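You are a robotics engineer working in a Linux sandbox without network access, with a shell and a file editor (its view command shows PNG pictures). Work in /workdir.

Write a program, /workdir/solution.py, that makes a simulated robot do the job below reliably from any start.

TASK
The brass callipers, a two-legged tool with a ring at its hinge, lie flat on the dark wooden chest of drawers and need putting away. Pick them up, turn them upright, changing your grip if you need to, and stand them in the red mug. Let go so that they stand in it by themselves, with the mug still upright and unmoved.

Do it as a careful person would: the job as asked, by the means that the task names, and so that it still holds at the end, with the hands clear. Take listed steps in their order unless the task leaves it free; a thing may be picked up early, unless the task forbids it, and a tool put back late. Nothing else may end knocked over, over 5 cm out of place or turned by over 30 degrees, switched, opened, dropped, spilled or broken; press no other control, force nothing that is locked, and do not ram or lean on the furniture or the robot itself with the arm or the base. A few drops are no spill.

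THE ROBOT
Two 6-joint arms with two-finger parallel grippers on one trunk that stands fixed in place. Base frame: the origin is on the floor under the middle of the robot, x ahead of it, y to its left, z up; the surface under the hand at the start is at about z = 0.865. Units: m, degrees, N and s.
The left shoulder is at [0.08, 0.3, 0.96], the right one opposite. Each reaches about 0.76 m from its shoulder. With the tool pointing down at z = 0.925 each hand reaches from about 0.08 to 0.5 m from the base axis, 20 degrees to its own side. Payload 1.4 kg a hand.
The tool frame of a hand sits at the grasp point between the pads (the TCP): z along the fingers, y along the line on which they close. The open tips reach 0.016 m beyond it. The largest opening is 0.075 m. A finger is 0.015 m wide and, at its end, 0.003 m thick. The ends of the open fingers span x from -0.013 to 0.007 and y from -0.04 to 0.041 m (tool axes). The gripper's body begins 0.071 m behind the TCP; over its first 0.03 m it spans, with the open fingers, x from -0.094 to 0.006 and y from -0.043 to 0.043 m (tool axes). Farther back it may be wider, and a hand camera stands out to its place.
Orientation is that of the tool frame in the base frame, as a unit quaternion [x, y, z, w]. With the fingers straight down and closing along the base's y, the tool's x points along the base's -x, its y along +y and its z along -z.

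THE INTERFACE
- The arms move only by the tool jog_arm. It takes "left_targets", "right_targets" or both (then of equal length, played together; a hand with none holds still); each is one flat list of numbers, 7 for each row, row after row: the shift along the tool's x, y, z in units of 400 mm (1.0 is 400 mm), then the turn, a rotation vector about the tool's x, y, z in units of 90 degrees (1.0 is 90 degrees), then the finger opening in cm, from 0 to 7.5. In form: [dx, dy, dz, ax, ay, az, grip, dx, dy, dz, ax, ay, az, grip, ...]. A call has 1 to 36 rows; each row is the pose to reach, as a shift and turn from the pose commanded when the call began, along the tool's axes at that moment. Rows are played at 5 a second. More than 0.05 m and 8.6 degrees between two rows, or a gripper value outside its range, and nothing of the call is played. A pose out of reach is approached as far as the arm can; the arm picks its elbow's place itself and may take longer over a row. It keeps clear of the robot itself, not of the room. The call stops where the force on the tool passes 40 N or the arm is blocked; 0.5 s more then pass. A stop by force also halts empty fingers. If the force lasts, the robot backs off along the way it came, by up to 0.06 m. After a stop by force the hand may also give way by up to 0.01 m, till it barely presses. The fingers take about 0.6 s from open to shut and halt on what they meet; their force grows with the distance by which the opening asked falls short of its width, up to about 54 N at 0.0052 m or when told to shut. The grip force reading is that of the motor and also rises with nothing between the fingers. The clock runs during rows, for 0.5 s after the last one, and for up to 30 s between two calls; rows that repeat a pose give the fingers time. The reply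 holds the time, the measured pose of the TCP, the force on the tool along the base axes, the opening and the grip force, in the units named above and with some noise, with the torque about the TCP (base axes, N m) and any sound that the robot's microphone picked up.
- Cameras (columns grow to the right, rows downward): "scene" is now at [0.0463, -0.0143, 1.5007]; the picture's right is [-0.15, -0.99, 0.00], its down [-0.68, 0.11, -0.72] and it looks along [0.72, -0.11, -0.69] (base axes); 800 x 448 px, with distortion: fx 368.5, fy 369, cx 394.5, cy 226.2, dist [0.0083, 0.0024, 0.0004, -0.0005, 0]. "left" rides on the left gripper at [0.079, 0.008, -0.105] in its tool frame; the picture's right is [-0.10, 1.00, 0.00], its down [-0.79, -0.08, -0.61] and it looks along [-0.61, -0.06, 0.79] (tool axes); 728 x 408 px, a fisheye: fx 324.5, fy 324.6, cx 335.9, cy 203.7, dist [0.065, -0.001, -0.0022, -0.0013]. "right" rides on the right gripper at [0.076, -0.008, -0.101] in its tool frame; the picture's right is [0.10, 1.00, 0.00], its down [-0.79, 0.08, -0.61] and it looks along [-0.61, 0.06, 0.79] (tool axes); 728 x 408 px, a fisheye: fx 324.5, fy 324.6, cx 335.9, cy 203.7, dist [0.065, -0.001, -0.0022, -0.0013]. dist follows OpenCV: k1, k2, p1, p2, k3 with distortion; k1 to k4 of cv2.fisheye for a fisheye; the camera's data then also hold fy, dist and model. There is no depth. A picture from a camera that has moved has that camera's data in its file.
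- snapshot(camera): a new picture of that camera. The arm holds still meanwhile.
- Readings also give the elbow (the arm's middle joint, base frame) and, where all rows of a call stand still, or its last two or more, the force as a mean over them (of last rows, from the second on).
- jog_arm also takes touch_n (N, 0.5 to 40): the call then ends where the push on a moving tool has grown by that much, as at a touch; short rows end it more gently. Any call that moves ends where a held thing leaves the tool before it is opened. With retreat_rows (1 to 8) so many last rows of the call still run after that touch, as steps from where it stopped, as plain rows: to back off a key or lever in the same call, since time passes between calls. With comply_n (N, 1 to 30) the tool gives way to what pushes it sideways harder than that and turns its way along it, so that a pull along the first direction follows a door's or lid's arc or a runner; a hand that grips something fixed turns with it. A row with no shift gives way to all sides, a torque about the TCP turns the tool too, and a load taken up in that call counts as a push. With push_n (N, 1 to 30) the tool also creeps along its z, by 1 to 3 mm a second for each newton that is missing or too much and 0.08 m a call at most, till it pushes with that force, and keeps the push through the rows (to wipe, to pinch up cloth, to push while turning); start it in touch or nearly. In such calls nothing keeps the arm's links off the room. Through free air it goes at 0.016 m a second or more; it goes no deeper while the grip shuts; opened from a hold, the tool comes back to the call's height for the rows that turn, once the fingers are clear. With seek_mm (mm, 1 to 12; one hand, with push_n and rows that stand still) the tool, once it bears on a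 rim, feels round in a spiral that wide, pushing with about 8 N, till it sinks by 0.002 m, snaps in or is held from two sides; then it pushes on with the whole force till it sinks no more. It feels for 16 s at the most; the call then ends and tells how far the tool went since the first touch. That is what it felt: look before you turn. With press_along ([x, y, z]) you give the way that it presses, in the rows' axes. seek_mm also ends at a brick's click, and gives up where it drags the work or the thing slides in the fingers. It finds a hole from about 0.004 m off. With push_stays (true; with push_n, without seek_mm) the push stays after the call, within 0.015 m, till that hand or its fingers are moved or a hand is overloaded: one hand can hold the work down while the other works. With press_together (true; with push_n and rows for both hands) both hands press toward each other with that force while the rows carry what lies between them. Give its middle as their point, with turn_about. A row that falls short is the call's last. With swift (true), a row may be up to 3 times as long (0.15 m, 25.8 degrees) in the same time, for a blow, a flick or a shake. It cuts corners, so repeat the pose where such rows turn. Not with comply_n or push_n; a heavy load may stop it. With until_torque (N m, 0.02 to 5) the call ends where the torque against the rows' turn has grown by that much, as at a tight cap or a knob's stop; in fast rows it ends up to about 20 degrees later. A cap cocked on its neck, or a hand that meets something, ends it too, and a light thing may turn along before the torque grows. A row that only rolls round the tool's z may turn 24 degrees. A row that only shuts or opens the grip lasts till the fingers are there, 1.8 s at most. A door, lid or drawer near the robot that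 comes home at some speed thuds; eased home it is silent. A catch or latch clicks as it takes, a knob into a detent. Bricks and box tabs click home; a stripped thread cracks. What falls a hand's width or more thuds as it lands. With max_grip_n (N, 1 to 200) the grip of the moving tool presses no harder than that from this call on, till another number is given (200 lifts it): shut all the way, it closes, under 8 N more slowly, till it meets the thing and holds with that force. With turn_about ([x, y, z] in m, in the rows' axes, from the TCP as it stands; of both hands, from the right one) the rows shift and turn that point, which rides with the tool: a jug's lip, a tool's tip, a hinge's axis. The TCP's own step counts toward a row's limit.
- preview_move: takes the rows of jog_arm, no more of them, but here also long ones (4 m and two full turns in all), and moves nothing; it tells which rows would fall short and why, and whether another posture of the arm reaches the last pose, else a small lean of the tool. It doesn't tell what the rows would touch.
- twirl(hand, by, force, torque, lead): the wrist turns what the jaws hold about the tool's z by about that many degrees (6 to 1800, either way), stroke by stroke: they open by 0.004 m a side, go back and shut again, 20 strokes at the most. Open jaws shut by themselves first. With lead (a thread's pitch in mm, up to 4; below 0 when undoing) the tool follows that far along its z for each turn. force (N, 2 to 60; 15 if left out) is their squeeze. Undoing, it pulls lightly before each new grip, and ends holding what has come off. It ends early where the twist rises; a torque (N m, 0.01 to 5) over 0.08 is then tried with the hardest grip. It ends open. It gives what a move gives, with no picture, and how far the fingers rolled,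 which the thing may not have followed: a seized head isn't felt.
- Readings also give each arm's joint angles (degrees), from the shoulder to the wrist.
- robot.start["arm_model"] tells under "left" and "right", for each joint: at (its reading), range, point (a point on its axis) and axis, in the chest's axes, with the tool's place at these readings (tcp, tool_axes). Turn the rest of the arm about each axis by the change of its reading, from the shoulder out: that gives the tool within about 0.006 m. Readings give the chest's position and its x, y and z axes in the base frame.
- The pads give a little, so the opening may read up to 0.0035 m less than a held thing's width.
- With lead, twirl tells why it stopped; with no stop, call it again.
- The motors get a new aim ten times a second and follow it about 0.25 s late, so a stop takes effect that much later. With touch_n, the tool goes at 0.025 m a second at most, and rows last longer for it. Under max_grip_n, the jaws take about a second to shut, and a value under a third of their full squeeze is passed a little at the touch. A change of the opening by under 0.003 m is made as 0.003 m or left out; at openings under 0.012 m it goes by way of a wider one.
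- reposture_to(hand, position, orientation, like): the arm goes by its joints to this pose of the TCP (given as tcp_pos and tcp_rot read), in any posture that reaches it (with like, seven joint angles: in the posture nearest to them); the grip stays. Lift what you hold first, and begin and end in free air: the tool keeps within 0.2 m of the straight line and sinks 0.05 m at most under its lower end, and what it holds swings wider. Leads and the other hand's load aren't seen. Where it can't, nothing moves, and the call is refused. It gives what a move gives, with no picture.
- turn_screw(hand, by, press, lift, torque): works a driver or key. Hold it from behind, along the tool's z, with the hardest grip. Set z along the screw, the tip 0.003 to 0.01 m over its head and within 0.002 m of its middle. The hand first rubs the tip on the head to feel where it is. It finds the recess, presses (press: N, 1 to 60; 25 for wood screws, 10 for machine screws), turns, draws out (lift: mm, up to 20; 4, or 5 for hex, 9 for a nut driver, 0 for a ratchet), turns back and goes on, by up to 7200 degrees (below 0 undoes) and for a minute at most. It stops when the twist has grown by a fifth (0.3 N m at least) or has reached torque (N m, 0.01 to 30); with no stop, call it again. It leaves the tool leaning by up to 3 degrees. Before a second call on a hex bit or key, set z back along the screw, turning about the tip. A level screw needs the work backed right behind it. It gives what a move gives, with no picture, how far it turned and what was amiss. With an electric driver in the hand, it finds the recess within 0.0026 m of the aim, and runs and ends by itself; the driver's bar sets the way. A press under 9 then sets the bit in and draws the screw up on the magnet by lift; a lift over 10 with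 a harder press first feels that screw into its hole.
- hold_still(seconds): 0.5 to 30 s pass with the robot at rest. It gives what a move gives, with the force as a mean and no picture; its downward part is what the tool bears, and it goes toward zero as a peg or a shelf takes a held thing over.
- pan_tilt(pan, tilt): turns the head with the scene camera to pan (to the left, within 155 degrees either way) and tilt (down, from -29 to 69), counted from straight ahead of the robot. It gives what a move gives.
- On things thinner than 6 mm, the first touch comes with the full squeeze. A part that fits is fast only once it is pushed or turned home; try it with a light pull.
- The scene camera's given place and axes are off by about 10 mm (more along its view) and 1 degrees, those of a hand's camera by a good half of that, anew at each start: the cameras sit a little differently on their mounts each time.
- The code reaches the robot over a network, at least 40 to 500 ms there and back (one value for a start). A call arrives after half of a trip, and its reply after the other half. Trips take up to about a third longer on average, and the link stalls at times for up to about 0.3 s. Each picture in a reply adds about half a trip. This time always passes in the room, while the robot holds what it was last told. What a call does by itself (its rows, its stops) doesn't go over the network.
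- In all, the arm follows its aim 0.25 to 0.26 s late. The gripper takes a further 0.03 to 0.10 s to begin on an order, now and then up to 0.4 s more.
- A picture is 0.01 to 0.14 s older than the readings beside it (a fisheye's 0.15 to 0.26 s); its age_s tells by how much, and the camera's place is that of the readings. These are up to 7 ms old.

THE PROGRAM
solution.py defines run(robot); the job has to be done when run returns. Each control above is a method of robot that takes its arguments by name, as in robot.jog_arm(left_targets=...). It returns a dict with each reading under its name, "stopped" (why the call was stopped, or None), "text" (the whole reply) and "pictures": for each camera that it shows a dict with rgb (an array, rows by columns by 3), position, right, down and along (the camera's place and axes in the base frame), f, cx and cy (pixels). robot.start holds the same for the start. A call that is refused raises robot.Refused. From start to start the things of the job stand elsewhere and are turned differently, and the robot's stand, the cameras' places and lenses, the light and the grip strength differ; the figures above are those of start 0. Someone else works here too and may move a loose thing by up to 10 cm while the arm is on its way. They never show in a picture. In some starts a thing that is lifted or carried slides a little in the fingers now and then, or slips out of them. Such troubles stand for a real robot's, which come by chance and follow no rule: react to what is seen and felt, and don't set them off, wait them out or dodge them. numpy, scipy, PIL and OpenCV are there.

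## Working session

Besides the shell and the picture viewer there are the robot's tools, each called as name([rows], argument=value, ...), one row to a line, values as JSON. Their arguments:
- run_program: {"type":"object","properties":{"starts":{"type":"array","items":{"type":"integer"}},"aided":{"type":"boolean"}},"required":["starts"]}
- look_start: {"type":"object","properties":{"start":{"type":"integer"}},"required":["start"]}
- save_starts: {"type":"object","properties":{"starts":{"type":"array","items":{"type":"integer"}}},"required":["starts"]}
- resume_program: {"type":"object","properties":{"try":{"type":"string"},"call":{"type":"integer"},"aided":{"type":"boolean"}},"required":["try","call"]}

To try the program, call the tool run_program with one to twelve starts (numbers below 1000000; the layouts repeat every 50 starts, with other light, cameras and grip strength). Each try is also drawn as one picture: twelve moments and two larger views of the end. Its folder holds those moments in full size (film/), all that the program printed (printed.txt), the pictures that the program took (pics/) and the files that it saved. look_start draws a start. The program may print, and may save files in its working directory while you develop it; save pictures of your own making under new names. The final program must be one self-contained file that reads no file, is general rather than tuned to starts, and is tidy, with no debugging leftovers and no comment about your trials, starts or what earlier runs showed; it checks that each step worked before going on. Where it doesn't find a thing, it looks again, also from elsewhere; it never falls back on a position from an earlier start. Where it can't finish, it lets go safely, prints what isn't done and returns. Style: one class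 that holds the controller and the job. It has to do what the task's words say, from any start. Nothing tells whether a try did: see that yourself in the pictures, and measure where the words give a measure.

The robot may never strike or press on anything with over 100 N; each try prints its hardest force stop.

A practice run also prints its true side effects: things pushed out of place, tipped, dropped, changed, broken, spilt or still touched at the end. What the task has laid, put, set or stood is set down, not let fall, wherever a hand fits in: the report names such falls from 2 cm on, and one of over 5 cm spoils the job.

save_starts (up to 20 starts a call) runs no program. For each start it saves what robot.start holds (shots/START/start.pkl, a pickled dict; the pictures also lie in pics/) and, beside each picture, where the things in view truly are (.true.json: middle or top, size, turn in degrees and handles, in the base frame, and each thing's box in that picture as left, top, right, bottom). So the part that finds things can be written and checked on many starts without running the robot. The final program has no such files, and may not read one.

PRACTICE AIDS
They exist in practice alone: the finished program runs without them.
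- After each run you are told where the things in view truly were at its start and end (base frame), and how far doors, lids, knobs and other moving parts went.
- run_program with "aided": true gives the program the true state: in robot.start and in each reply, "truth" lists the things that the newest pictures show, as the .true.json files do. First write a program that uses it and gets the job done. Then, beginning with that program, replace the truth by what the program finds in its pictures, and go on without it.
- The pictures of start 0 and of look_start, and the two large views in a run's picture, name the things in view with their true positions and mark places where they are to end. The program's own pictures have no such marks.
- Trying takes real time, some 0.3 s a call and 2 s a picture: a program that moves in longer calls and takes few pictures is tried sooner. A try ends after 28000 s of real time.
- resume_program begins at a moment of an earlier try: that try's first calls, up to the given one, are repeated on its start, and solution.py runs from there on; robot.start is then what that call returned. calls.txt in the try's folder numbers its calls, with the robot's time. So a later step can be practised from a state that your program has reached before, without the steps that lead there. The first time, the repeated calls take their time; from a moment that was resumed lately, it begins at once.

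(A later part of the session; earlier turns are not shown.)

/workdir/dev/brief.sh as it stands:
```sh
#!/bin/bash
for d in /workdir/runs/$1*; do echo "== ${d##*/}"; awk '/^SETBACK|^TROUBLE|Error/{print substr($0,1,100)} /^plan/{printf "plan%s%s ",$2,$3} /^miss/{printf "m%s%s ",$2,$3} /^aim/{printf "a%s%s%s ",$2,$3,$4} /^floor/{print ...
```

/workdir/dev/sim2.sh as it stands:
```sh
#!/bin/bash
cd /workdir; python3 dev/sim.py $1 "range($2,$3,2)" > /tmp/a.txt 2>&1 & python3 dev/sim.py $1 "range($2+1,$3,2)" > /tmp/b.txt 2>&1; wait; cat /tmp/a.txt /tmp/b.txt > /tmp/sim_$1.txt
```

```bash
cd /workdir; cat dev/sim.py
```

```text
# kinematic dry run of the job's logic on made-up layouts (perfect arm and perception)
import os; os.environ['OMP_NUM_THREADS']=os.environ['OPENBLAS_NUM_THREADS']='1'
import sys,time,pickle,types,io,contextlib
exec(open('/workdir/dev/src/a_head.py').read()+open('/workdir/dev/src/b_job.py').read())
def elbow(hand,pos,rot):
    wrist=pos+rot@WRIST-SHOULDER[hand]; T=turn('z',heading(wrist)); z=(T.T@rot)[:,2]; pitch=np.arctan2(z[0],z[2])
    out=np.hypot(*wrist[:2])-0.02-0.074*np.sin(pitch); rise=wrist[2]-0.074*np.cos(pitch); u,l=0.264,0.2523
    c=np.clip((out**2+rise**2-u*u-l*l)/(2*u*l),-1,1); sh=np.arctan2(out,rise)-np.arctan2(l*np.sin(np.arccos(c)),u+l*c)
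    return SHOULDER[hand]+T@[0.02+u*np.sin(sh),0,u*np.cos(sh)]
class Fake:
    class Refused(Exception): pass
    def __init__(s,w):
        s.w=w; s.p={h:(np.array([0.306,0.3*k,0.885]),orient(0,0)) for h,k in SIDE.items()}; s.gap={h:0.075 for h in SIDE}; s.held=None; s.start=s.read(''); s.worst=1
    def read(s,text):
        r={'stopped':None,'text':text,'head pan, tilt':(0,55)}
        for h in SIDE:
            p,R=s.p[h]; p=p.copy(); p[2]+=max(0,TOP-(p+R@PINCH)[2])
            if s.held and s.held[0]==h:
                t=p+R@(s.held[1]+s.held[2]@TIPS)
                if (R@s.held[2])[2,0]>0.8 and np.linalg.norm(t[:2]-s.w['mug'][:2])<0.03: p[2]+=max(0,TOP+0.007-t[2])
            r[h+'_tcp_pos']=p; r[h+'_tcp_rot']=Rotation.from_matrix(R).as_quat(); r[h+'_finger_gap']=s.gap[h]; r[h+'_elbow']=elbow(h,p,R)
        return r
    def jog_arm(s,max_grip_n=None,**kw):
        (k,rows),=kw.items(); h=k.split('_')[0]; p0,R0=s.p[h]; text=''
        for row in np.reshape(rows,(-1,7)):
            p,R=p0+R0@row[:3]*0.4,R0@rotation(row[3:6]*90)
            if joint_margin(h,p,R)<-1: text='out of reach'
            s.p[h]=p,R
        r=s.read(text); p=r[h+'_tcp_pos']; w=s.w
        if row[6]==0 and not s.held:
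            s.held=(h,(w['hinge']-p)@R,R.T@w['axes']); s.gap[h]=0.021 if np.linalg.norm((p+R@PINCH-w['hinge'])[:2])<0.012 else 0.008
        if s.held and s.held[0]==h:
            w['hinge'],w['axes']=p+R@s.held[1],R@s.held[2]
            if row[6]>0: s.held=None
        if row[6]>0: s.gap[h]=row[6]/100
        return s.read(text)
    def pan_tilt(s,**k): return s.read('')
class Dry(CallipersJob):
    notes=[]
    def log(s,*a):
        if a[0]=='posts': s.posts='%s/%s'%(a[1][1][0],a[1][0][0])
        if a[0]=='plan': s.notes.append('%s %s f%d t%d ->%s yaw %.0f (%.1f)'%(a[2][0][0],(a[2][1][:2]*1000).round().astype(int).tolist(),a[2][2],a[2][3],(a[3][-1]).round(2).tolist(),a[4][1],a[1]))
    def keep(s,*a): pass
    def look(s,c): return None,{'white':None}
    def note_mug(s,*a):
        w=s.robot.w; s.mug=w['mug']; ways=turn('z',w['handle']+np.array([-10,0,10]))[:,:2,0]
        s.columns=np.array([[*s.mug[:2],MUG_RADIUS,TOP+MUG_HEIGHT]]+[[*(s.mug[:2]+way*o),0.013,TOP+0.087] for way in ways for o in (0.05,0.065)]); return True
    def look_at_mug(s,c): s.note_mug(); return s.look(c)
    def stands_in_mug(s,*a): return s.robot.w['axes'][2,0]>0.8
    def find_lying(s,*a,**k):
        w=s.robot.w; return None if s.stands_in_mug() else (np.r_[w['hinge'][:2],LYING_HEIGHT],heading(w['axes'][:,0]))
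    def map_top(s,*a):
        w=s.robot.w; g=plane_grid(MAP_XS,MAP_YS,TOP); s.map_origin=g[0,0]; u,v=g[...,0]-w['cx'],g[...,1]-w['cy']
        t=((abs(u+0.08)<0.014)&(v<-0.105)&(v>-0.22))|(np.hypot(u+0.08,v+0.25)<0.05)|(np.hypot(u+0.09,v+0.4)<0.05)|(np.hypot(g[...,0]-s.mug[0],g[...,1]-s.mug[1])<0.04)|((u>0.055)&(v>-0.01))|(u>0.26)|(v>0.31)
        own=carry(CALLIPERS_BALLS[:,:3],w['hinge'],w['axes']); t&=(np.linalg.norm(g[...,None,:]-own,axis=-1)-CALLIPERS_BALLS[:,3]).min(-1)>0.018
        s.clutter=ndimage.distance_transform_edt(~t)*0.003; s.pale=0*s.clutter
    def inspect(s,*a): w=s.robot.w; return w['hinge'].copy(),w['axes']
    follow=inspect
    def check_load(s,hand,load): return load
    def sight_tips(s,camera,tips,axes): return tips,np.eye(3)/0.001
    def hover(s,hand,load):
        r=CallipersJob.hover(s,hand,load)
        s.notes.append('%s lean %.0f grip %.0f posts %s'%(hand,np.degrees(np.arcsin((s.pose(hand)[1]@load[1])[2,2])),np.degrees(np.arcsin(load[1][2,0])),s.posts if r else 'NOWATCH')); return r
    def turn_upright(s,hand,load):
        r=s.robot; w=r.w
        if w.get('slips'):
            w['slips']-=1; g=w['g']; h0=w['hinge'].copy(); y0=heading(w['axes'][:,0])
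            for _ in range(200):
                yaw=y0+g.normal(0,18); hinge=np.r_[h0[:2],LYING_HEIGHT]+turn('z',y0+g.normal(0,18))[:,0]*g.uniform(0.03,0.14)
                pts=carry(CALLIPERS_BALLS[:,:3],hinge,turn('z',yaw)); hd=w['mug']+turn('z',w['handle'])[:,0]*0.065
                if (np.linalg.norm((pts-w['mug'])[:,:2],axis=1)-CALLIPERS_BALLS[:,3]).min()>0.04 and np.linalg.norm((pts-hd)[:,:2],axis=1).min()>0.015: break
            w['hinge'],w['axes']=hinge,turn('z',yaw); r.held=None; r.gap[hand]=0; s.readings=r.read('')
            s.notes.append('SLIP(%.2f,%.2f,%.0f)'%(*hinge[:2],yaw)); raise Setback('slip')
        CallipersJob.turn_upright(s,hand,load)
def world(seed,mode):
    g=np.random.default_rng(seed); cx,cy=g.choice([0.523,0.573,0.623]),g.choice([-0.02,-0.07,-0.12])
    while True:
        mug=np.array([cx+g.uniform(-0.175,-0.01),cy+g.uniform(0.076,0.246),TOP]); hinge=np.array([cx+0.0345,cy,LYING_HEIGHT]); yaw=0.; handle=g.uniform(0,360)
        d=turn('z',g.uniform(0,360))[:,0]*g.uniform(0.04,0.1)
        if mode=='cal': hinge+=d; yaw=g.uniform(-20,20)
        if mode=='mug': mug+=d
        if mode=='drop': hinge[:2]=cx+g.uniform(-0.19,0.03),cy+g.uniform(-0.08,0.2); yaw=g.uniform(-180,180)
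        pts=carry(CALLIPERS_BALLS[:,:3],hinge,turn('z',yaw)); hd=mug+turn('z',handle)[:,0]*0.065
        if (np.linalg.norm((pts-mug)[:,:2],axis=1)-CALLIPERS_BALLS[:,3]).min()>0.05 and np.linalg.norm((pts-hd)[:,:2],axis=1).min()>0.025 and mug[0]>cx-0.18 and mug[1]<cy+0.26 and pts[:,0].min()>cx-0.23 and not ((abs(pts[:,0]-cx+0.08)<0.025)&(pts[:,1]<cy-0.095)).any(): break
    return dict(cx=cx,cy=cy,mug=mug,hinge=hinge,axes=turn('z',yaw),handle=handle,g=g,slips=2*(mode=='slip'))
if __name__=='__main__':
  mode=sys.argv[1]
  for seed in eval(sys.argv[2]):
    w=world(seed,mode); d='%d c(%.2f,%.2f) mug(%.2f,%.2f,%.0f) cal(%.2f,%.2f,%.0f)'%(seed,w['cx'],w['cy'],*w['mug'][:2],w['handle'],*w['hinge'][:2],heading(w['axes'][:,0]))
    stands_in_mug=lambda *a: w['axes'][2,0]>0.8; legs_in_mouth=lambda *a: True
    front_edge=lambda v:w['cx']-0.22; shelf_corner=lambda *a:np.array([w['cx']-0.09,w['cy']+0.305])
    j=Dry(Fake(w)); j.notes=['']; o=io.StringIO(); t0=time.time()
    with contextlib.redirect_stdout(o): j.run()
    out=o.getvalue().strip().split('\n'); ok=out[-1].startswith('The callipers stand')
    print('ok  ' if ok and len(out)==1 else 'OK* ' if ok else 'FAIL',d,' | '.join(j.notes),sorted(set(x[9:] for x in out[:-1])) or '','%.0fs'%(time.time()-t0),flush=True)
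```

```bash
cd /workdir; dev/sim2.sh base 0 8; cut -c1-150 /tmp/sim_base.txt; tail -3 solution.py
```

```text
ok   0 c(0.62,-0.07) mug(0.49,0.01,6) cal(0.66,-0.07,0)  | r [-90, -20] f0 t22 ->[0.51, -0.13] yaw 30 (2.9) | right lean 11 grip 10 posts (40, 42)/(85
ok   2 c(0.62,-0.02) mug(0.50,0.19,33) cal(0.66,-0.02,0)  | r [-90, -20] f0 t26 ->[0.49, -0.09] yaw 60 (3.3) | right lean 11 grip 10 posts (40, 42)/(8
ok   4 c(0.62,-0.12) mug(0.53,0.12,29) cal(0.66,-0.12,0)  | r [-90, -20] f0 t18 ->[0.52, -0.18] yaw 0 (2.1) | right lean 11 grip 10 posts (40, 42)/(85
ok   6 c(0.57,-0.07) mug(0.45,0.07,135) cal(0.61,-0.07,0)  | r [-90, -20] f0 t14 ->[0.5, -0.11] yaw 0 (1.1) | right lean 11 grip 10 posts (45, 42)/(90
ok   1 c(0.57,-0.07) mug(0.55,0.03,342) cal(0.61,-0.07,0)  | r [-90, -20] f0 t14 ->[0.5, -0.11] yaw 0 (1.1) | right lean 11 grip 10 posts (40, 42)/(85
ok   3 c(0.62,-0.02) mug(0.49,0.19,210) cal(0.66,-0.02,0)  | r [-90, -20] f0 t26 ->[0.49, -0.09] yaw 60 (3.3) | right lean 11 grip 10 posts (55, 42)/(
ok   5 c(0.62,-0.12) mug(0.58,0.04,103) cal(0.66,-0.12,0)  | r [-90, -20] f0 t18 ->[0.52, -0.18] yaw 0 (2.1) | right lean 11 grip 10 posts (40, 42)/(8
ok   7 c(0.62,-0.07) mug(0.60,0.14,81) cal(0.66,-0.07,0)  | l [-90, 20] f0 t38 ->[0.49, 0.1] yaw -60 (4.5) | left lean 11 grip 10 posts (40, 42)/(75, 
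    except Exception: _log(traceback.format_exc()); print(traceback.format_exc()[-600:])
    finally:
        _log('cpu', time.process_time() - t0); pickle.dump(_KEEP, open('keep.pkl', 'wb'))
```

run_program(starts=[155,172,113,205,208,210,212,215,222,225,226,207], aided=true)

```text
start 155: the program ran to its end; ended at 176 s after 110 calls; force stops 0; side effects: none; picture: runs/023_start155/film.png
truly, at the start (base frame, m): brass map callipers middle [0.573, -0.07, 0.872], turned -90.0 degrees; red mug top [0.518, 0.141, 0.872], turned -156.0 degrees; magnifying glass middle [0.49, -0.27, 0.874], turned -90.0 degrees; wax tin middle [0.48, -0.47, 0.876], turned -90.0 degrees; plan chest paper drawer middle [0.528, -0.24, 0.754], slid to 0.0 (shut 0.0, open 0.344); mug middle [0.502, 0.134, 0.912], turned -156.0 degrees; book middle [0.602, 0.353, 0.9], turned -90.0 degrees; book middle [0.606, 0.382, 0.901], turned -90.0 degrees; book middle [0.612, 0.443, 0.911], turned -90.0 degrees; book middle [0.63, 0.413, 0.918], turned -90.0 degrees; book middle [0.607, 0.497, 0.893], turned -90.0 degrees; polishing pad middle [0.63, -0.47, 0.88]; book middle [0.635, 0.469, 0.914], turned -90.0 degrees; plan chest prints drawer middle [0.528, -0.24, 0.632], slid to 0.0 (shut 0.0, open 0.344); book middle [0.61, 0.523, 0.891], turned -90.0 degrees; duster middle [0.48, -0.6, 0.88]
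truly, at the end (base frame, m): brass map callipers middle [0.521, 0.168, 0.956], turned -8.0 degrees; red mug top [0.518, 0.141, 0.872], turned -155.0 degrees; magnifying glass middle [0.49, -0.27, 0.874], turned -90.0 degrees; wax tin middle [0.48, -0.47, 0.876], turned -90.0 degrees; mug middle [0.502, 0.133, 0.912], turned -155.0 degrees; duster middle [0.48, -0.6, 0.88]; book middle [0.602, 0.353, 0.9], turned -90.0 degrees; book middle [0.606, 0.382, 0.901], turned -90.0 degrees; book middle [0.612, 0.443, 0.911], turned -90.0 degrees; plan chest paper drawer middle [0.528, -0.24, 0.754], slid to 0.0 (shut 0.0, open 0.344); book middle [0.63, 0.413, 0.918], turned -90.0 degrees; book middle [0.607, 0.497, 0.893], turned -90.0 degrees; book middle [0.61, 0.523, 0.891], turned -90.0 degrees; book middle [0.635, 0.469, 0.914], turned -90.0 degrees; polishing pad middle [0.63, -0.47, 0.88]; book middle [0.613, 0.557, 0.901], turned -90.0 degrees
truly, parts that move: plan chest paper drawer slides from 0 (shut) to 344 (open) mm: 0 at the start, 0 to 0 on the way, 0 at the end; plan chest prints drawer slides from 0 (shut) to 344 (open) mm: 0 at the start, 0 to 0 on the way, 0 at the end; wax drawer slides from 0 (shut) to 104 (open) mm: -0 at the start, -0 to -0 on the way, -0 at the end; thread drawer slides from 0 (shut) to 104 (open) mm: 0 at the start, 0 to 0 on the way, 0 at the end; corners drawer slides from 0 (shut) to 104 (open) mm: -0 at the start, -0 to -0 on the way, -0 at the end; chalk drawer slides from 0 (shut) to 104 (open) mm: -0 at the start, -0 to -0 on the way, -0 at the end
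Setback: the callipers are not where they were seen
The callipers stand in the mug.

start 172: the program ran to its end; ended at 145 s after 110 calls; force stops 0; side effects: none; picture: runs/023_start172/film.png
truly, at the start (base frame, m): brass map callipers middle [0.623, -0.07, 0.872], turned -90.0 degrees; mug middle [0.46, 0.178, 0.912], turned -101.0 degrees; magnifying glass middle [0.54, -0.27, 0.874], turned -90.0 degrees; wax tin middle [0.53, -0.47, 0.876], turned -90.0 degrees; plan chest paper drawer middle [0.578, -0.24, 0.754], slid to 0.0 (shut 0.0, open 0.344); book middle [0.652, 0.353, 0.9], turned -90.0 degrees; book middle [0.656, 0.382, 0.901], turned -90.0 degrees; book middle [0.662, 0.443, 0.911], turned -90.0 degrees; book middle [0.68, 0.413, 0.918], turned -90.0 degrees; plan chest prints drawer middle [0.578, -0.24, 0.632], slid to 0.0 (shut 0.0, open 0.344); duster middle [0.53, -0.6, 0.88]; book middle [0.657, 0.497, 0.893], turned -90.0 degrees; polishing pad middle [0.68, -0.47, 0.88]; book middle [0.685, 0.469, 0.914], turned -90.0 degrees; book middle [0.66, 0.523, 0.891], turned -90.0 degrees; book middle [0.675, 0.541, 0.911], turned -90.0 degrees
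truly, at the end (base frame, m): brass map callipers middle [0.489, 0.205, 0.956], turned -68.0 degrees; red mug top [0.464, 0.196, 0.872], turned -101.0 degrees; mug middle [0.46, 0.178, 0.912], turned -101.0 degrees; magnifying glass middle [0.54, -0.27, 0.874], turned -90.0 degrees; wax tin middle [0.53, -0.47, 0.876], turned -90.0 degrees; duster middle [0.53, -0.6, 0.88]; book middle [0.652, 0.353, 0.9], turned -90.0 degrees; plan chest paper drawer middle [0.578, -0.24, 0.754], slid to 0.0 (shut 0.0, open 0.344); book middle [0.656, 0.382, 0.901], turned -90.0 degrees; book middle [0.662, 0.443, 0.911], turned -90.0 degrees; book middle [0.68, 0.413, 0.918], turned -90.0 degrees; book middle [0.657, 0.497, 0.893], turned -90.0 degrees
truly, parts that move: plan chest paper drawer slides from 0 (shut) to 344 (open) mm: 0 at the start, 0 to 0 on the way, 0 at the end; plan chest prints drawer slides from 0 (shut) to 344 (open) mm: 0 at the start, 0 to 0 on the way, 0 at the end; plan chest railways drawer slides from 0 (shut) to 344 (open) mm: 0 at the start, 0 to 0 on the way, 0 at the end; wax drawer slides from 0 (shut) to 104 (open) mm: -0 at the start, -0 to -0 on the way, -0 at the end; thread drawer slides from 0 (shut) to 104 (open) mm: 0 at the start, 0 to 0 on the way, 0 at the end; corners drawer slides from 0 (shut) to 104 (open) mm: -0 at the start, -0 to -0 on the way, -0 at the end; screws drawer slides from 0 (shut) to 104 (open) mm: 0 at the start, 0 to 0 on the way, 0 at the end; chalk drawer slides from 0 (shut) to 104 (open) mm: -0 at the start, -0 to -0 on the way, -0 at the end
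The callipers stand in the mug.

start 113: the program ran to its end; ended at 139 s after 89 calls; force stops 0; side effects: none; picture: runs/023_start113/film.png
truly, at the start (base frame, m): brass map callipers middle [0.573, -0.12, 0.872], turned -90.0 degrees; red mug top [0.48, 0.121, 0.872], turned -143.0 degrees; magnifying glass middle [0.49, -0.32, 0.874], turned -90.0 degrees; plan chest paper drawer middle [0.528, -0.29, 0.754], slid to 0.0 (shut 0.0, open 0.344); mug middle [0.466, 0.11, 0.912], turned -143.0 degrees; book middle [0.602, 0.303, 0.9], turned -90.0 degrees; book middle [0.606, 0.332, 0.901], turned -90.0 degrees; wax tin middle [0.48, -0.52, 0.876], turned -90.0 degrees; book middle [0.612, 0.393, 0.911], turned -90.0 degrees; book middle [0.63, 0.363, 0.918], turned -90.0 degrees; book middle [0.607, 0.447, 0.893], turned -90.0 degrees; book middle [0.635, 0.419, 0.914], turned -90.0 degrees; book middle [0.61, 0.473, 0.891], turned -90.0 degrees; plan chest prints drawer middle [0.528, -0.29, 0.632], slid to 0.0 (shut 0.0, open 0.344); book middle [0.625, 0.491, 0.911], turned -90.0 degrees; book middle [0.613, 0.507, 0.901], turned -90.0 degrees
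truly, at the end (base frame, m): brass map callipers middle [0.484, 0.147, 0.956], turned -9.0 degrees; red mug top [0.48, 0.121, 0.872], turned -143.0 degrees; magnifying glass middle [0.49, -0.32, 0.874], turned -90.0 degrees; wax tin middle [0.48, -0.52, 0.876], turned -90.0 degrees; mug middle [0.466, 0.11, 0.912], turned -143.0 degrees; book middle [0.602, 0.303, 0.9], turned -90.0 degrees; book middle [0.606, 0.332, 0.901], turned -90.0 degrees; plan chest paper drawer middle [0.528, -0.29, 0.754], slid to 0.0 (shut 0.0, open 0.344); book middle [0.612, 0.393, 0.911], turned -90.0 degrees; book middle [0.607, 0.447, 0.893], turned -90.0 degrees; duster middle [0.48, -0.65, 0.88]; book middle [0.63, 0.363, 0.918], turned -90.0 degrees; book middle [0.61, 0.473, 0.891], turned -90.0 degrees; book middle [0.635, 0.419, 0.914], turned -90.0 degrees; book middle [0.613, 0.507, 0.901], turned -90.0 degrees; book middle [0.625, 0.491, 0.911], turned -90.0 degrees
truly, parts that move: plan chest paper drawer slides from 0 (shut) to 344 (open) mm: 0 at the start, 0 to 0 on the way, 0 at the end; plan chest prints drawer slides from 0 (shut) to 344 (open) mm: 0 at the start, 0 to 0 on the way, 0 at the end; thread drawer slides from 0 (shut) to 104 (open) mm: 0 at the start, 0 to 0 on the way, 0 at the end; wax drawer slides from 0 (shut) to 104 (open) mm: -0 at the start, -0 to -0 on the way, -0 at the end; corners drawer slides from 0 (shut) to 104 (open) mm: -0 at the start, -0 to -0 on the way, -0 at the end; screws drawer slides from 0 (shut) to 104 (open) mm: 0 at the start, 0 to 0 on the way, 0 at the end; chalk drawer slides from 0 (shut) to 104 (open) mm: -0 at the start, -0 to -0 on the way, -0 at the end; bands drawer slides from 0 (shut) to 104 (open) mm: -0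 at the start, -0 to -0 on the way, -0 at the end
The callipers stand in the mug.

start 205: the program ran to its end; ended at 169 s after 95 calls; force stops 0; side effects: none; picture: runs/023_start205/film.png
truly, at the start (base frame, m): brass map callipers middle [0.573, -0.07, 0.872], turned -90.0 degrees; red mug top [0.518, 0.141, 0.872], turned -156.0 degrees; magnifying glass middle [0.49, -0.27, 0.874], turned -90.0 degrees; wax tin middle [0.48, -0.47, 0.876], turned -90.0 degrees; plan chest paper drawer middle [0.528, -0.24, 0.754], slid to 0.0 (shut 0.0, open 0.344); mug middle [0.502, 0.134, 0.912], turned -156.0 degrees; book middle [0.602, 0.353, 0.9], turned -90.0 degrees; book middle [0.606, 0.382, 0.901], turned -90.0 degrees; book middle [0.612, 0.443, 0.911], turned -90.0 degrees; book middle [0.63, 0.413, 0.918], turned -90.0 degrees; polishing pad middle [0.63, -0.47, 0.88]; book middle [0.607, 0.497, 0.893], turned -90.0 degrees; book middle [0.635, 0.469, 0.914], turned -90.0 degrees; plan chest prints drawer middle [0.528, -0.24, 0.632], slid to 0.0 (shut 0.0, open 0.344); book middle [0.61, 0.523, 0.891], turned -90.0 degrees; duster middle [0.48, -0.6, 0.88]
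truly, at the end (base frame, m): brass map callipers middle [0.522, 0.167, 0.956], turned -10.0 degrees; red mug top [0.518, 0.141, 0.872], turned -156.0 degrees; magnifying glass middle [0.49, -0.27, 0.874], turned -90.0 degrees; wax tin middle [0.48, -0.47, 0.876], turned -90.0 degrees; duster middle [0.48, -0.6, 0.88]; mug middle [0.502, 0.133, 0.912], turned -156.0 degrees; book middle [0.602, 0.353, 0.9], turned -90.0 degrees; book middle [0.606, 0.382, 0.901], turned -90.0 degrees; book middle [0.612, 0.443, 0.911], turned -90.0 degrees; plan chest paper drawer middle [0.528, -0.24, 0.754], slid to 0.0 (shut 0.0, open 0.344); book middle [0.63, 0.413, 0.918], turned -90.0 degrees; book middle [0.607, 0.497, 0.893], turned -90.0 degrees; book middle [0.61, 0.523, 0.891], turned -90.0 degrees; book middle [0.635, 0.469, 0.914], turned -90.0 degrees; polishing pad middle [0.63, -0.47, 0.88]; book middle [0.613, 0.557, 0.901], turned -90.0 degrees
truly, parts that move: plan chest paper drawer slides from 0 (shut) to 344 (open) mm: 0 at the start, 0 to 0 on the way, 0 at the end; plan chest prints drawer slides from 0 (shut) to 344 (open) mm: 0 at the start, 0 to 0 on the way, 0 at the end; wax drawer slides from 0 (shut) to 104 (open) mm: -0 at the start, -0 to -0 on the way, -0 at the end; thread drawer slides from 0 (shut) to 104 (open) mm: 0 at the start, 0 to 0 on the way, 0 at the end; corners drawer slides from 0 (shut) to 104 (open) mm: -0 at the start, -0 to -0 on the way, -0 at the end; chalk drawer slides from 0 (shut) to 104 (open) mm: -0 at the start, -0 to -0 on the way, -0 at the end; screws drawer slides from 0 (shut) to 104 (open) mm: 0 at the start, 0 to 0 on the way, 0 at the end; bands drawer slides from 0 (shut) to 104 (open) mm: -0 at the start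, -0 to -0 on the way, -0 at the end
The callipers stand in the mug.

start 208: the program ran to its end; ended at 129 s after 77 calls; force stops 0; side effects: none; picture: runs/023_start208/film.png
truly, at the start (base frame, m): brass map callipers middle [0.573, -0.02, 0.872], turned -90.0 degrees; red mug top [0.541, 0.143, 0.872], turned 102.0 degrees; magnifying glass middle [0.49, -0.22, 0.874], turned -90.0 degrees; wax tin middle [0.48, -0.42, 0.876], turned -90.0 degrees; plan chest paper drawer middle [0.528, -0.19, 0.754], slid to 0.0 (shut 0.0, open 0.344); polishing pad middle [0.63, -0.42, 0.88]; duster middle [0.48, -0.55, 0.88]; mug middle [0.537, 0.161, 0.912], turned 102.0 degrees; plan chest prints drawer middle [0.528, -0.19, 0.632], slid to 0.0 (shut 0.0, open 0.344); book middle [0.602, 0.403, 0.9], turned -90.0 degrees; book middle [0.606, 0.432, 0.901], turned -90.0 degrees; book middle [0.612, 0.493, 0.911], turned -90.0 degrees; book middle [0.63, 0.463, 0.918], turned -90.0 degrees; wax drawer middle [0.726, -0.3, 1.071], slid to -0.0 (shut 0.0, open 0.104); book middle [0.607, 0.547, 0.893], turned -90.0 degrees; cord drawer middle [0.726, -0.431, 1.071], slid to -0.0 (shut 0.0, open 0.104)
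truly, at the end (base frame, m): brass map callipers middle [0.555, 0.166, 0.956], turned -34.0 degrees; red mug top [0.541, 0.143, 0.872], turned 102.0 degrees; wax tin middle [0.48, -0.42, 0.876], turned -90.0 degrees; magnifying glass middle [0.49, -0.22, 0.874], turned -90.0 degrees; duster middle [0.48, -0.55, 0.88]; book middle [0.602, 0.403, 0.9], turned -90.0 degrees; mug middle [0.537, 0.16, 0.912], turned 102.0 degrees; book middle [0.606, 0.432, 0.901], turned -90.0 degrees; book middle [0.612, 0.493, 0.911], turned -90.0 degrees; plan chest paper drawer middle [0.528, -0.19, 0.754], slid to 0.0 (shut 0.0, open 0.344); polishing pad middle [0.63, -0.42, 0.88]; book middle [0.63, 0.463, 0.918], turned -90.0 degrees; book middle [0.607, 0.547, 0.893], turned -90.0 degrees; book middle [0.635, 0.519, 0.914], turned -90.0 degrees; book middle [0.61, 0.573, 0.891], turned -90.0 degrees; book middle [0.625, 0.591, 0.911], turned -90.0 degrees
truly, parts that move: plan chest paper drawer slides from 0 (shut) to 344 (open) mm: 0 at the start, 0 to 0 on the way, 0 at the end; plan chest prints drawer slides from 0 (shut) to 344 (open) mm: 0 at the start, 0 to 0 on the way, 0 at the end; wax drawer slides from 0 (shut) to 104 (open) mm: -0 at the start, -0 to -0 on the way, -0 at the end; cord drawer slides from 0 (shut) to 104 (open) mm: -0 at the start, -0 to -0 on the way, -0 at the end; thread drawer slides from 0 (shut) to 104 (open) mm: 0 at the start, 0 to 0 on the way, 0 at the end; corners drawer slides from 0 (shut) to 104 (open) mm: -0 at the start, -0 to -0 on the way, -0 at the end; chalk drawer slides from 0 (shut) to 104 (open) mm: -0 at the start, -0 to -0 on the way, -0 at the end; plan chest railways drawer slides from 0 (shut) to 344 (open) mm: 0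 at the start, 0 to 0 on the way, 0 at the end
The callipers stand in the mug.

start 210: the program ran to its end; ended at 159 s after 88 calls; force stops 0; side effects: none; picture: runs/023_start210/film.png
truly, at the start (base frame, m): brass map callipers middle [0.573, -0.02, 0.872], turned -90.0 degrees; red mug top [0.492, 0.163, 0.872], turned -4.0 degrees; magnifying glass middle [0.49, -0.22, 0.874], turned -90.0 degrees; wax tin middle [0.48, -0.42, 0.876], turned -90.0 degrees; plan chest paper drawer middle [0.528, -0.19, 0.754], slid to 0.0 (shut 0.0, open 0.344); mug middle [0.51, 0.162, 0.912], turned -4.0 degrees; duster middle [0.48, -0.55, 0.88]; polishing pad middle [0.63, -0.42, 0.88]; plan chest prints drawer middle [0.528, -0.19, 0.632], slid to 0.0 (shut 0.0, open 0.344); book middle [0.602, 0.403, 0.9], turned -90.0 degrees; book middle [0.606, 0.432, 0.901], turned -90.0 degrees; book middle [0.612, 0.493, 0.911], turned -90.0 degrees; book middle [0.63, 0.463, 0.918], turned -90.0 degrees; wax drawer middle [0.726, -0.3, 1.071], slid to -0.0 (shut 0.0, open 0.104); book middle [0.607, 0.547, 0.893], turned -90.0 degrees; book middle [0.635, 0.519, 0.914], turned -90.0 degrees
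truly, at the end (base frame, m): brass map callipers middle [0.497, 0.189, 0.956], turned -12.0 degrees; red mug top [0.492, 0.163, 0.872], turned -4.0 degrees; wax tin middle [0.48, -0.42, 0.876], turned -90.0 degrees; magnifying glass middle [0.49, -0.22, 0.874], turned -90.0 degrees; duster middle [0.48, -0.55, 0.88]; mug middle [0.51, 0.162, 0.912], turned -4.0 degrees; book middle [0.602, 0.403, 0.9], turned -90.0 degrees; book middle [0.606, 0.432, 0.901], turned -90.0 degrees; book middle [0.612, 0.493, 0.911], turned -90.0 degrees; book middle [0.63, 0.463, 0.918], turned -90.0 degrees; polishing pad middle [0.63, -0.42, 0.88]; plan chest paper drawer middle [0.528, -0.19, 0.754], slid to 0.0 (shut 0.0, open 0.344); book middle [0.607, 0.547, 0.893], turned -90.0 degrees; book middle [0.635, 0.519, 0.914], turned -90.0 degrees; book middle [0.61, 0.573, 0.891], turned -90.0 degrees; book middle [0.625, 0.591, 0.911], turned -90.0 degrees
truly, parts that move: plan chest paper drawer slides from 0 (shut) to 344 (open) mm: 0 at the start, 0 to 0 on the way, 0 at the end; plan chest prints drawer slides from 0 (shut) to 344 (open) mm: 0 at the start, 0 to 0 on the way, 0 at the end; wax drawer slides from 0 (shut) to 104 (open) mm: -0 at the start, -0 to -0 on the way, -0 at the end; cord drawer slides from 0 (shut) to 104 (open) mm: -0 at the start, -0 to -0 on the way, -0 at the end; thread drawer slides from 0 (shut) to 104 (open) mm: 0 at the start, 0 to 0 on the way, 0 at the end; corners drawer slides from 0 (shut) to 104 (open) mm: -0 at the start, -0 to -0 on the way, -0 at the end; chalk drawer slides from 0 (shut) to 104 (open) mm: -0 at the start, -0 to -0 on the way, -0 at the end; plan chest railways drawer slides from 0 (shut) to 344 (open) mm: 0 at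 the start, 0 to 0 on the way, 0 at the end
The callipers stand in the mug.

start 212: the program ran to its end; ended at 121 s after 104 calls; force stops 0; side effects: none; picture: runs/023_start212/film.png
truly, at the start (base frame, m): brass map callipers middle [0.623, -0.07, 0.872], turned -90.0 degrees; red mug top [0.46, 0.032, 0.872], turned -99.0 degrees; magnifying glass middle [0.54, -0.27, 0.874], turned -90.0 degrees; wax tin middle [0.53, -0.47, 0.876], turned -90.0 degrees; plan chest paper drawer middle [0.578, -0.24, 0.754], slid to 0.0 (shut 0.0, open 0.344); book middle [0.652, 0.353, 0.9], turned -90.0 degrees; book middle [0.656, 0.382, 0.901], turned -90.0 degrees; mug middle [0.457, 0.014, 0.912], turned -99.0 degrees; book middle [0.662, 0.443, 0.911], turned -90.0 degrees; book middle [0.68, 0.413, 0.918], turned -90.0 degrees; plan chest prints drawer middle [0.578, -0.24, 0.632], slid to 0.0 (shut 0.0, open 0.344); book middle [0.657, 0.497, 0.893], turned -90.0 degrees; duster middle [0.53, -0.6, 0.88]; polishing pad middle [0.68, -0.47, 0.88]; book middle [0.685, 0.469, 0.914], turned -90.0 degrees; book middle [0.66, 0.523, 0.891], turned -90.0 degrees
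truly, at the end (base frame, m): brass map callipers middle [0.484, 0.043, 0.956], turned -64.0 degrees; red mug top [0.46, 0.032, 0.872], turned -99.0 degrees; magnifying glass middle [0.54, -0.27, 0.874], turned -90.0 degrees; wax tin middle [0.53, -0.47, 0.876], turned -90.0 degrees; duster middle [0.53, -0.6, 0.88]; mug middle [0.457, 0.014, 0.912], turned -99.0 degrees; book middle [0.652, 0.353, 0.9], turned -90.0 degrees; plan chest paper drawer middle [0.578, -0.24, 0.754], slid to 0.0 (shut 0.0, open 0.344); book middle [0.656, 0.382, 0.901], turned -90.0 degrees; book middle [0.662, 0.443, 0.911], turned -90.0 degrees; book middle [0.68, 0.413, 0.918], turned -90.0 degrees; book middle [0.657, 0.497, 0.893], turned -90.0 degrees
truly, parts that move: plan chest paper drawer slides from 0 (shut) to 344 (open) mm: 0 at the start, 0 to 0 on the way, 0 at the end; plan chest prints drawer slides from 0 (shut) to 344 (open) mm: 0 at the start, 0 to 0 on the way, 0 at the end; plan chest railways drawer slides from 0 (shut) to 344 (open) mm: 0 at the start, 0 to 0 on the way, 0 at the end; wax drawer slides from 0 (shut) to 104 (open) mm: -0 at the start, -0 to -0 on the way, -0 at the end; thread drawer slides from 0 (shut) to 104 (open) mm: 0 at the start, 0 to 0 on the way, 0 at the end; corners drawer slides from 0 (shut) to 104 (open) mm: -0 at the start, -0 to -0 on the way, -0 at the end; chalk drawer slides from 0 (shut) to 104 (open) mm: -0 at the start, -0 to -0 on the way, -0 at the end; screws drawer slides from 0 (shut) to 104 (open) mm: 0 at the start, 0 to 0 on the way, 0 at the end
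The callipers stand in the mug.

start 215: the program ran to its end; ended at 174 s after 113 calls; force stops 0; side effects: none; picture: runs/023_start215/film.png
truly, at the start (base frame, m): brass map callipers middle [0.623, -0.02, 0.872], turned -90.0 degrees; red mug top [0.462, 0.169, 0.872], turned -79.0 degrees; mug middle [0.465, 0.151, 0.912], turned -79.0 degrees; magnifying glass middle [0.54, -0.22, 0.874], turned -90.0 degrees; wax tin middle [0.53, -0.42, 0.876], turned -90.0 degrees; plan chest paper drawer middle [0.578, -0.19, 0.754], slid to 0.0 (shut 0.0, open 0.344); book middle [0.652, 0.403, 0.9], turned -90.0 degrees; duster middle [0.53, -0.55, 0.88]; book middle [0.656, 0.432, 0.901], turned -90.0 degrees; polishing pad middle [0.68, -0.42, 0.88]; book middle [0.68, 0.463, 0.918], turned -90.0 degrees; book middle [0.662, 0.493, 0.911], turned -90.0 degrees; plan chest prints drawer middle [0.578, -0.19, 0.632], slid to 0.0 (shut 0.0, open 0.344); book middle [0.657, 0.547, 0.893], turned -90.0 degrees; book middle [0.685, 0.519, 0.914], turned -90.0 degrees; book middle [0.66, 0.573, 0.891], turned -90.0 degrees
truly, at the end (base frame, m): brass map callipers middle [0.481, 0.187, 0.956], turned -46.0 degrees; red mug top [0.462, 0.169, 0.872], turned -79.0 degrees; mug middle [0.465, 0.151, 0.912], turned -79.0 degrees; wax tin middle [0.53, -0.42, 0.876], turned -90.0 degrees; magnifying glass middle [0.54, -0.22, 0.874], turned -90.0 degrees; duster middle [0.53, -0.55, 0.88]; book middle [0.652, 0.403, 0.9], turned -90.0 degrees; book middle [0.656, 0.432, 0.901], turned -90.0 degrees; plan chest paper drawer middle [0.578, -0.19, 0.754], slid to 0.0 (shut 0.0, open 0.344); book middle [0.662, 0.493, 0.911], turned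 -90.0 degrees
truly, parts that move: plan chest paper drawer slides from 0 (shut) to 344 (open) mm: 0 at the start, 0 to 0 on the way, 0 at the end; plan chest prints drawer slides from 0 (shut) to 344 (open) mm: 0 at the start, 0 to 0 on the way, 0 at the end; wax drawer slides from 0 (shut) to 104 (open) mm: -0 at the start, -0 to -0 on the way, -0 at the end; plan chest railways drawer slides from 0 (shut) to 344 (open) mm: 0 at the start, 0 to 0 on the way, 0 at the end; thread drawer slides from 0 (shut) to 104 (open) mm: 0 at the start, 0 to 0 on the way, 0 at the end; cord drawer slides from 0 (shut) to 104 (open) mm: -0 at the start, -0 to -0 on the way, -0 at the end; corners drawer slides from 0 (shut) to 104 (open) mm: -0 at the start, -0 to -0 on the way, -0 at the end; chalk drawer slides from 0 (shut) to 104 (open) mm: -0 at the start, -0 to -0 on the way, -0 at the end
Setback: the callipers are not where they were seen
The callipers stand in the mug.

start 222: the program ran to its end; ended at 259 s after 144 calls; force stops 0; side effects: none; picture: runs/023_start222/film.png
truly, at the start (base frame, m): brass map callipers middle [0.623, -0.07, 0.872], turned -90.0 degrees; mug middle [0.46, 0.178, 0.912], turned -101.0 degrees; magnifying glass middle [0.54, -0.27, 0.874], turned -90.0 degrees; wax tin middle [0.53, -0.47, 0.876], turned -90.0 degrees; plan chest paper drawer middle [0.578, -0.24, 0.754], slid to 0.0 (shut 0.0, open 0.344); book middle [0.652, 0.353, 0.9], turned -90.0 degrees; book middle [0.656, 0.382, 0.901], turned -90.0 degrees; book middle [0.662, 0.443, 0.911], turned -90.0 degrees; book middle [0.68, 0.413, 0.918], turned -90.0 degrees; plan chest prints drawer middle [0.578, -0.24, 0.632], slid to 0.0 (shut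 0.0, open 0.344); duster middle [0.53, -0.6, 0.88]; book middle [0.657, 0.497, 0.893], turned -90.0 degrees; polishing pad middle [0.68, -0.47, 0.88]; book middle [0.685, 0.469, 0.914], turned -90.0 degrees; book middle [0.66, 0.523, 0.891], turned -90.0 degrees; book middle [0.675, 0.541, 0.911], turned -90.0 degrees
truly, at the end (base frame, m): brass map callipers middle [0.487, 0.209, 0.956], turned -62.0 degrees; red mug top [0.464, 0.196, 0.872], turned -101.0 degrees; mug middle [0.46, 0.178, 0.912], turned -101.0 degrees; magnifying glass middle [0.541, -0.271, 0.874], turned -91.0 degrees; wax tin middle [0.53, -0.47, 0.876], turned -90.0 degrees; duster middle [0.53, -0.6, 0.88]; book middle [0.652, 0.353, 0.9], turned -90.0 degrees; plan chest paper drawer middle [0.578, -0.24, 0.754], slid to 0.0 (shut 0.0, open 0.344); book middle [0.656, 0.382, 0.901], turned -90.0 degrees; book middle [0.662, 0.443, 0.911], turned -90.0 degrees; book middle [0.68, 0.413, 0.918], turned -90.0 degrees; book middle [0.657, 0.497, 0.893], turned -90.0 degrees
truly, parts that move: plan chest paper drawer slides from 0 (shut) to 344 (open) mm: 0 at the start, 0 to 0 on the way, 0 at the end; plan chest prints drawer slides from 0 (shut) to 344 (open) mm: 0 at the start, 0 to 0 on the way, 0 at the end; wax drawer slides from 0 (shut) to 104 (open) mm: -0 at the start, -0 to -0 on the way, -0 at the end; plan chest railways drawer slides from 0 (shut) to 344 (open) mm: 0 at the start, 0 to 0 on the way, 0 at the end; thread drawer slides from 0 (shut) to 104 (open) mm: 0 at the start, 0 to 0 on the way, 0 at the end; corners drawer slides from 0 (shut) to 104 (open) mm: -0 at the start, -0 to -0 on the way, -0 at the end; screws drawer slides from 0 (shut) to 104 (open)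 mm: 0 at the start, 0 to 0 on the way, 0 at the end; chalk drawer slides from 0 (shut) to 104 (open) mm: -0 at the start, -0 to -0 on the way, -0 at the end
Setback: the callipers have been moved
Setback: stopped in row 5 (right hand): the held thing left the tool; the commanded pose is now the measured one
The callipers stand in the mug.

start 225: the program ran to its end; ended at 132 s after 80 calls; force stops 0; side effects: none; picture: runs/023_start225/film.png
truly, at the start (base frame, m): brass map callipers middle [0.623, -0.07, 0.872], turned -90.0 degrees; red mug top [0.479, 0.171, 0.872], turned 4.0 degrees; magnifying glass middle [0.54, -0.27, 0.874], turned -90.0 degrees; mug middle [0.497, 0.172, 0.912], turned 4.0 degrees; wax tin middle [0.53, -0.47, 0.876], turned -90.0 degrees; plan chest paper drawer middle [0.578, -0.24, 0.754], slid to 0.0 (shut 0.0, open 0.344); book middle [0.652, 0.353, 0.9], turned -90.0 degrees; book middle [0.656, 0.382, 0.901], turned -90.0 degrees; book middle [0.662, 0.443, 0.911], turned -90.0 degrees; book middle [0.68, 0.413, 0.918], turned -90.0 degrees; plan chest prints drawer middle [0.578, -0.24, 0.632], slid to 0.0 (shut 0.0, open 0.344); duster middle [0.53, -0.6, 0.88]; book middle [0.657, 0.497, 0.893], turned -90.0 degrees; polishing pad middle [0.68, -0.47, 0.88]; book middle [0.685, 0.469, 0.914], turned -90.0 degrees; book middle [0.66, 0.523, 0.891], turned -90.0 degrees
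truly, at the end (base frame, m): brass map callipers middle [0.48, 0.197, 0.956], turned -3.0 degrees; red mug top [0.479, 0.171, 0.872], turned 4.0 degrees; mug middle [0.497, 0.172, 0.912], turned 4.0 degrees; magnifying glass middle [0.54, -0.27, 0.874], turned -90.0 degrees; wax tin middle [0.53, -0.47, 0.876], turned -90.0 degrees; duster middle [0.53, -0.6, 0.88]; book middle [0.652, 0.353, 0.9], turned -90.0 degrees; book middle [0.656, 0.382, 0.901], turned -90.0 degrees; plan chest paper drawer middle [0.578, -0.24, 0.754], slid to 0.0 (shut 0.0, open 0.344); book middle [0.662, 0.443, 0.911], turned -90.0 degrees; book middle [0.68, 0.413, 0.918], turned -90.0 degrees; book middle [0.657, 0.497, 0.893], turned -90.0 degrees
truly, parts that move: plan chest paper drawer slides from 0 (shut) to 344 (open) mm: 0 at the start, 0 to 0 on the way, 0 at the end; plan chest prints drawer slides from 0 (shut) to 344 (open) mm: 0 at the start, 0 to 0 on the way, 0 at the end; plan chest railways drawer slides from 0 (shut) to 344 (open) mm: 0 at the start, 0 to 0 on the way, 0 at the end; wax drawer slides from 0 (shut) to 104 (open) mm: -0 at the start, -0 to -0 on the way, -0 at the end; thread drawer slides from 0 (shut) to 104 (open) mm: 0 at the start, 0 to 0 on the way, 0 at the end; corners drawer slides from 0 (shut) to 104 (open) mm: -0 at the start, -0 to -0 on the way, -0 at the end; chalk drawer slides from 0 (shut) to 104 (open) mm: -0 at the start, -0 to -0 on the way, -0 at the end; screws drawer slides from 0 (shut) to 104 (open) mm: 0 at the start, 0 to 0 on the way, 0 at the end
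The callipers stand in the mug.

start 226: the program ran to its end; ended at 130 s after 95 calls; force stops 0; side effects: none; picture: runs/023_start226/film.png
truly, at the start (base frame, m): brass map callipers middle [0.573, -0.07, 0.872], turned -90.0 degrees; red mug top [0.498, 0.175, 0.872], turned -46.0 degrees; magnifying glass middle [0.49, -0.27, 0.874], turned -90.0 degrees; mug middle [0.511, 0.162, 0.912], turned -46.0 degrees; wax tin middle [0.48, -0.47, 0.876], turned -90.0 degrees; plan chest paper drawer middle [0.528, -0.24, 0.754], slid to 0.0 (shut 0.0, open 0.344); book middle [0.602, 0.353, 0.9], turned -90.0 degrees; book middle [0.606, 0.382, 0.901], turned -90.0 degrees; book middle [0.612, 0.443, 0.911], turned -90.0 degrees; book middle [0.63, 0.413, 0.918], turned -90.0 degrees; polishing pad middle [0.63, -0.47, 0.88]; book middle [0.607, 0.497, 0.893], turned -90.0 degrees; plan chest prints drawer middle [0.528, -0.24, 0.632], slid to 0.0 (shut 0.0, open 0.344); book middle [0.635, 0.469, 0.914], turned -90.0 degrees; book middle [0.61, 0.523, 0.891], turned -90.0 degrees; duster middle [0.48, -0.6, 0.88]
truly, at the end (base frame, m): brass map callipers middle [0.514, 0.196, 0.956], turned -37.0 degrees; red mug top [0.498, 0.175, 0.872], turned -46.0 degrees; magnifying glass middle [0.49, -0.27, 0.874], turned -90.0 degrees; wax tin middle [0.48, -0.47, 0.876], turned -90.0 degrees; mug middle [0.51, 0.162, 0.912], turned -46.0 degrees; duster middle [0.48, -0.6, 0.88]; book middle [0.602, 0.353, 0.9], turned -90.0 degrees; book middle [0.606, 0.382, 0.901], turned -90.0 degrees; plan chest paper drawer middle [0.528, -0.24, 0.754], slid to 0.0 (shut 0.0, open 0.344); book middle [0.612, 0.443, 0.911], turned -90.0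 degrees; book middle [0.63, 0.413, 0.918], turned -90.0 degrees; book middle [0.607, 0.497, 0.893], turned -90.0 degrees; book middle [0.61, 0.523, 0.891], turned -90.0 degrees; book middle [0.635, 0.469, 0.914], turned -90.0 degrees; polishing pad middle [0.63, -0.47, 0.88]; book middle [0.613, 0.557, 0.901], turned -90.0 degrees
truly, parts that move: plan chest paper drawer slides from 0 (shut) to 344 (open) mm: 0 at the start, 0 to 0 on the way, 0 at the end; plan chest prints drawer slides from 0 (shut) to 344 (open) mm: 0 at the start, 0 to 0 on the way, 0 at the end; wax drawer slides from 0 (shut) to 104 (open) mm: -0 at the start, -0 to -0 on the way, -0 at the end; thread drawer slides from 0 (shut) to 104 (open) mm: 0 at the start, 0 to 0 on the way, 0 at the end; corners drawer slides from 0 (shut) to 104 (open) mm: -0 at the start, -0 to -0 on the way, -0 at the end; plan chest railways drawer slides from 0 (shut) to 344 (open) mm: 0 at the start, 0 to 0 on the way, 0 at the end; chalk drawer slides from 0 (shut) to 104 (open) mm: -0 at the start, -0 to -0 on the way, -0 at the end; screws drawer slides from 0 (shut) to 104 (open) mm: 0 at the start, 0 to 0 on the way, 0 at the end
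The callipers stand in the mug.

start 207: the program ran to its end; ended at 184 s after 127 calls; force stops 0; side effects: none; picture: runs/023_start207/film.png
truly, at the start (base frame, m): brass map callipers middle [0.573, -0.02, 0.872], turned -90.0 degrees; red mug top [0.53, 0.099, 0.872], turned -7.0 degrees; magnifying glass middle [0.49, -0.22, 0.874], turned -90.0 degrees; wax tin middle [0.48, -0.42, 0.876], turned -90.0 degrees; plan chest paper drawer middle [0.528, -0.19, 0.754], slid to 0.0 (shut 0.0, open 0.344); duster middle [0.48, -0.55, 0.88]; polishing pad middle [0.63, -0.42, 0.88]; mug middle [0.548, 0.097, 0.912], turned -7.0 degrees; plan chest prints drawer middle [0.528, -0.19, 0.632], slid to 0.0 (shut 0.0, open 0.344); book middle [0.602, 0.403, 0.9], turned -90.0 degrees; book middle [0.606, 0.432, 0.901], turned -90.0 degrees; book middle [0.612, 0.493, 0.911], turned -90.0 degrees; book middle [0.63, 0.463, 0.918], turned -90.0 degrees; wax drawer middle [0.726, -0.3, 1.071], slid to -0.0 (shut 0.0, open 0.104); book middle [0.607, 0.547, 0.893], turned -90.0 degrees; book middle [0.635, 0.519, 0.914], turned -90.0 degrees
truly, at the end (base frame, m): brass map callipers middle [0.531, 0.126, 0.956], turned -1.0 degrees; red mug top [0.53, 0.099, 0.872], turned -7.0 degrees; wax tin middle [0.48, -0.42, 0.876], turned -90.0 degrees; magnifying glass middle [0.49, -0.222, 0.874], turned -90.0 degrees; duster middle [0.48, -0.55, 0.88]; book middle [0.602, 0.403, 0.9], turned -90.0 degrees; book middle [0.606, 0.432, 0.901], turned -90.0 degrees; book middle [0.612, 0.493, 0.911], turned -90.0 degrees; mug middle [0.548, 0.097, 0.912], turned -7.0 degrees; book middle [0.63, 0.463, 0.918], turned -90.0 degrees; polishing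 pad middle [0.63, -0.42, 0.88]; plan chest paper drawer middle [0.528, -0.19, 0.754], slid to 0.0 (shut 0.0, open 0.344); book middle [0.607, 0.547, 0.893], turned -90.0 degrees; book middle [0.635, 0.519, 0.914], turned -90.0 degrees; book middle [0.61, 0.573, 0.891], turned -90.0 degrees; book middle [0.625, 0.591, 0.911], turned -90.0 degrees
truly, parts that move: plan chest paper drawer slides from 0 (shut) to 344 (open) mm: 0 at the start, 0 to 0 on the way, 0 at the end; plan chest prints drawer slides from 0 (shut) to 344 (open) mm: 0 at the start, 0 to 0 on the way, 0 at the end; wax drawer slides from 0 (shut) to 104 (open) mm: -0 at the start, -0 to -0 on the way, -0 at the end; cord drawer slides from 0 (shut) to 104 (open) mm: -0 at the start, -0 to -0 on the way, -0 at the end; thread drawer slides from 0 (shut) to 104 (open) mm: 0 at the start, 0 to 0 on the way, 0 at the end; corners drawer slides from 0 (shut) to 104 (open) mm: -0 at the start, -0 to -0 on the way, -0 at the end; screws drawer slides from 0 (shut) to 104 (open) mm: 0 at the start, 0 to 0 on the way, 0 at the end; chalk drawer slides from 0 (shut) to 104 (open) mm: -0 at the start, -0 to -0 on the way, -0 at the end
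Setback: stopped in row 5 (right hand): the held thing left the tool; the commanded pose is now the measured one
The callipers stand in the mug.
```

```bash
cd /workdir; dev/brief.sh 023; ls runs/023_start155 runs/023_start155/pics 2>/dev/null | head -20; grep -c . dev/src/b_job.py
```

```text
== 023_start113
st0.409 plan1.175(right, plan1.635(right, st0.430 m[-3.2,4.6, a[7.0,2.1,59.7]mm a[3.5,3.4,29.8]mm fl-0.000 st1.180 
== 023_start155
st0.487 plan1.182(right, plan2.086(right, st0.460 SETBACK the callipers are not where they were seen
st0.427 m[-1.6,0.7, a[3.9,-0.4,52.1]mm a[-2.3,11.9,18.4]mm a[5.3,-9.5,35.4]mm a[-1.8,0.0,25.1]mm fl0.008 st1.010 
== 023_start172
st0.424 plan3.000(right, plan4.927(right, st0.431 m[7.0,1.8, m[5.4,0.8, m[-0.0,0.6, a[7.7,-10.9,36.6]mm a[1.5,-0.6,33.0]mm fl0.004 st1.094 
== 023_start205
st0.402 plan2.026(right, plan2.160(right, st0.452 m[0.7,0.3, a[8.3,-10.4,51.9]mm a[-2.4,4.8,19.8]mm a[3.8,-1.7,33.7]mm fl0.001 st1.369 
== 023_start207
st0.292 plan2.707(right, plan2.303(right, st0.287 m[5.4,0.1, m[3.4,0.5, SETBACK stopped in row 5 (right hand): the held thing left the tool; the commanded pose is now the m
st0.318 m[8.2,0.3, m[3.3,-0.3, a[-7.3,5.8,71.3]mm a[-2.7,1.5,38.3]mm fl-0.000 st0.998 
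== 023_start208
st0.320 plan1.861(right, plan3.768(right, st0.311 m[1.2,-0.3, a[-0.8,4.0,45.9]mm fl0.005 st1.261 
== 023_start210
plan2.133(right, plan2.961(right, st0.258 m[2.6,1.0, a[-4.4,12.6,71.1]mm a[0.6,3.0,29.8]mm fl0.001 st1.408 
== 023_start212
plan3.328(right, plan3.476(right, m[5.5,1.0, m[3.8,-0.5, a[9.3,-2.5,48.2]mm a[4.0,-4.6,23.6]mm a[-0.7,0.2,25.9]mm fl0.003 st1.269 
== 023_start215
plan3.496(right, plan4.256(right, SETBACK the callipers are not where they were seen
plan1.119(right, m[2.6,-5.4, a[-0.4,-0.6,63.8]mm a[1.6,-1.4,37.1]mm fl0.002 st1.483 
== 023_start222
st0.548 plan2.904(right, plan4.366(right, st0.578 SETBACK the callipers have been moved
st0.581 plan1.016(right, plan1.552(right, st0.587 m[3.6,-0.2, SETBACK stopped in row 5 (right hand): the held thing left the tool; the commanded pose is now the m
st0.578 m[4.3,-1.1, m[2.9,1.3, a[4.4,-6.4,36.3]mm a[0.2,-0.7,31.4]mm fl0.002 st1.552 
== 023_start225
st0.449 plan2.509(right, plan3.540(right, st0.480 m[0.7,3.4, a[2.0,2.0,53.8]mm a[3.2,2.9,30.6]mm fl0.003 st1.261 
== 023_start226
st0.356 plan1.565(right, plan2.064(right, st0.357 m[-4.3,1.9, m[1.7,1.2, a[-1.0,-8.1,47.5]mm a[0.5,-0.7,34.7]mm fl0.000 st1.192 
runs/023_start155:
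calls.txt
film
film.png
keep.pkl
log.txt
pics
printed.txt
solution.py

runs/023_start155/pics:
000_left.json
000_left.png
000_right.json
000_right.png
000_scene.json
000_scene.png
007_scene.json
007_scene.png
010_scene.json
826
```

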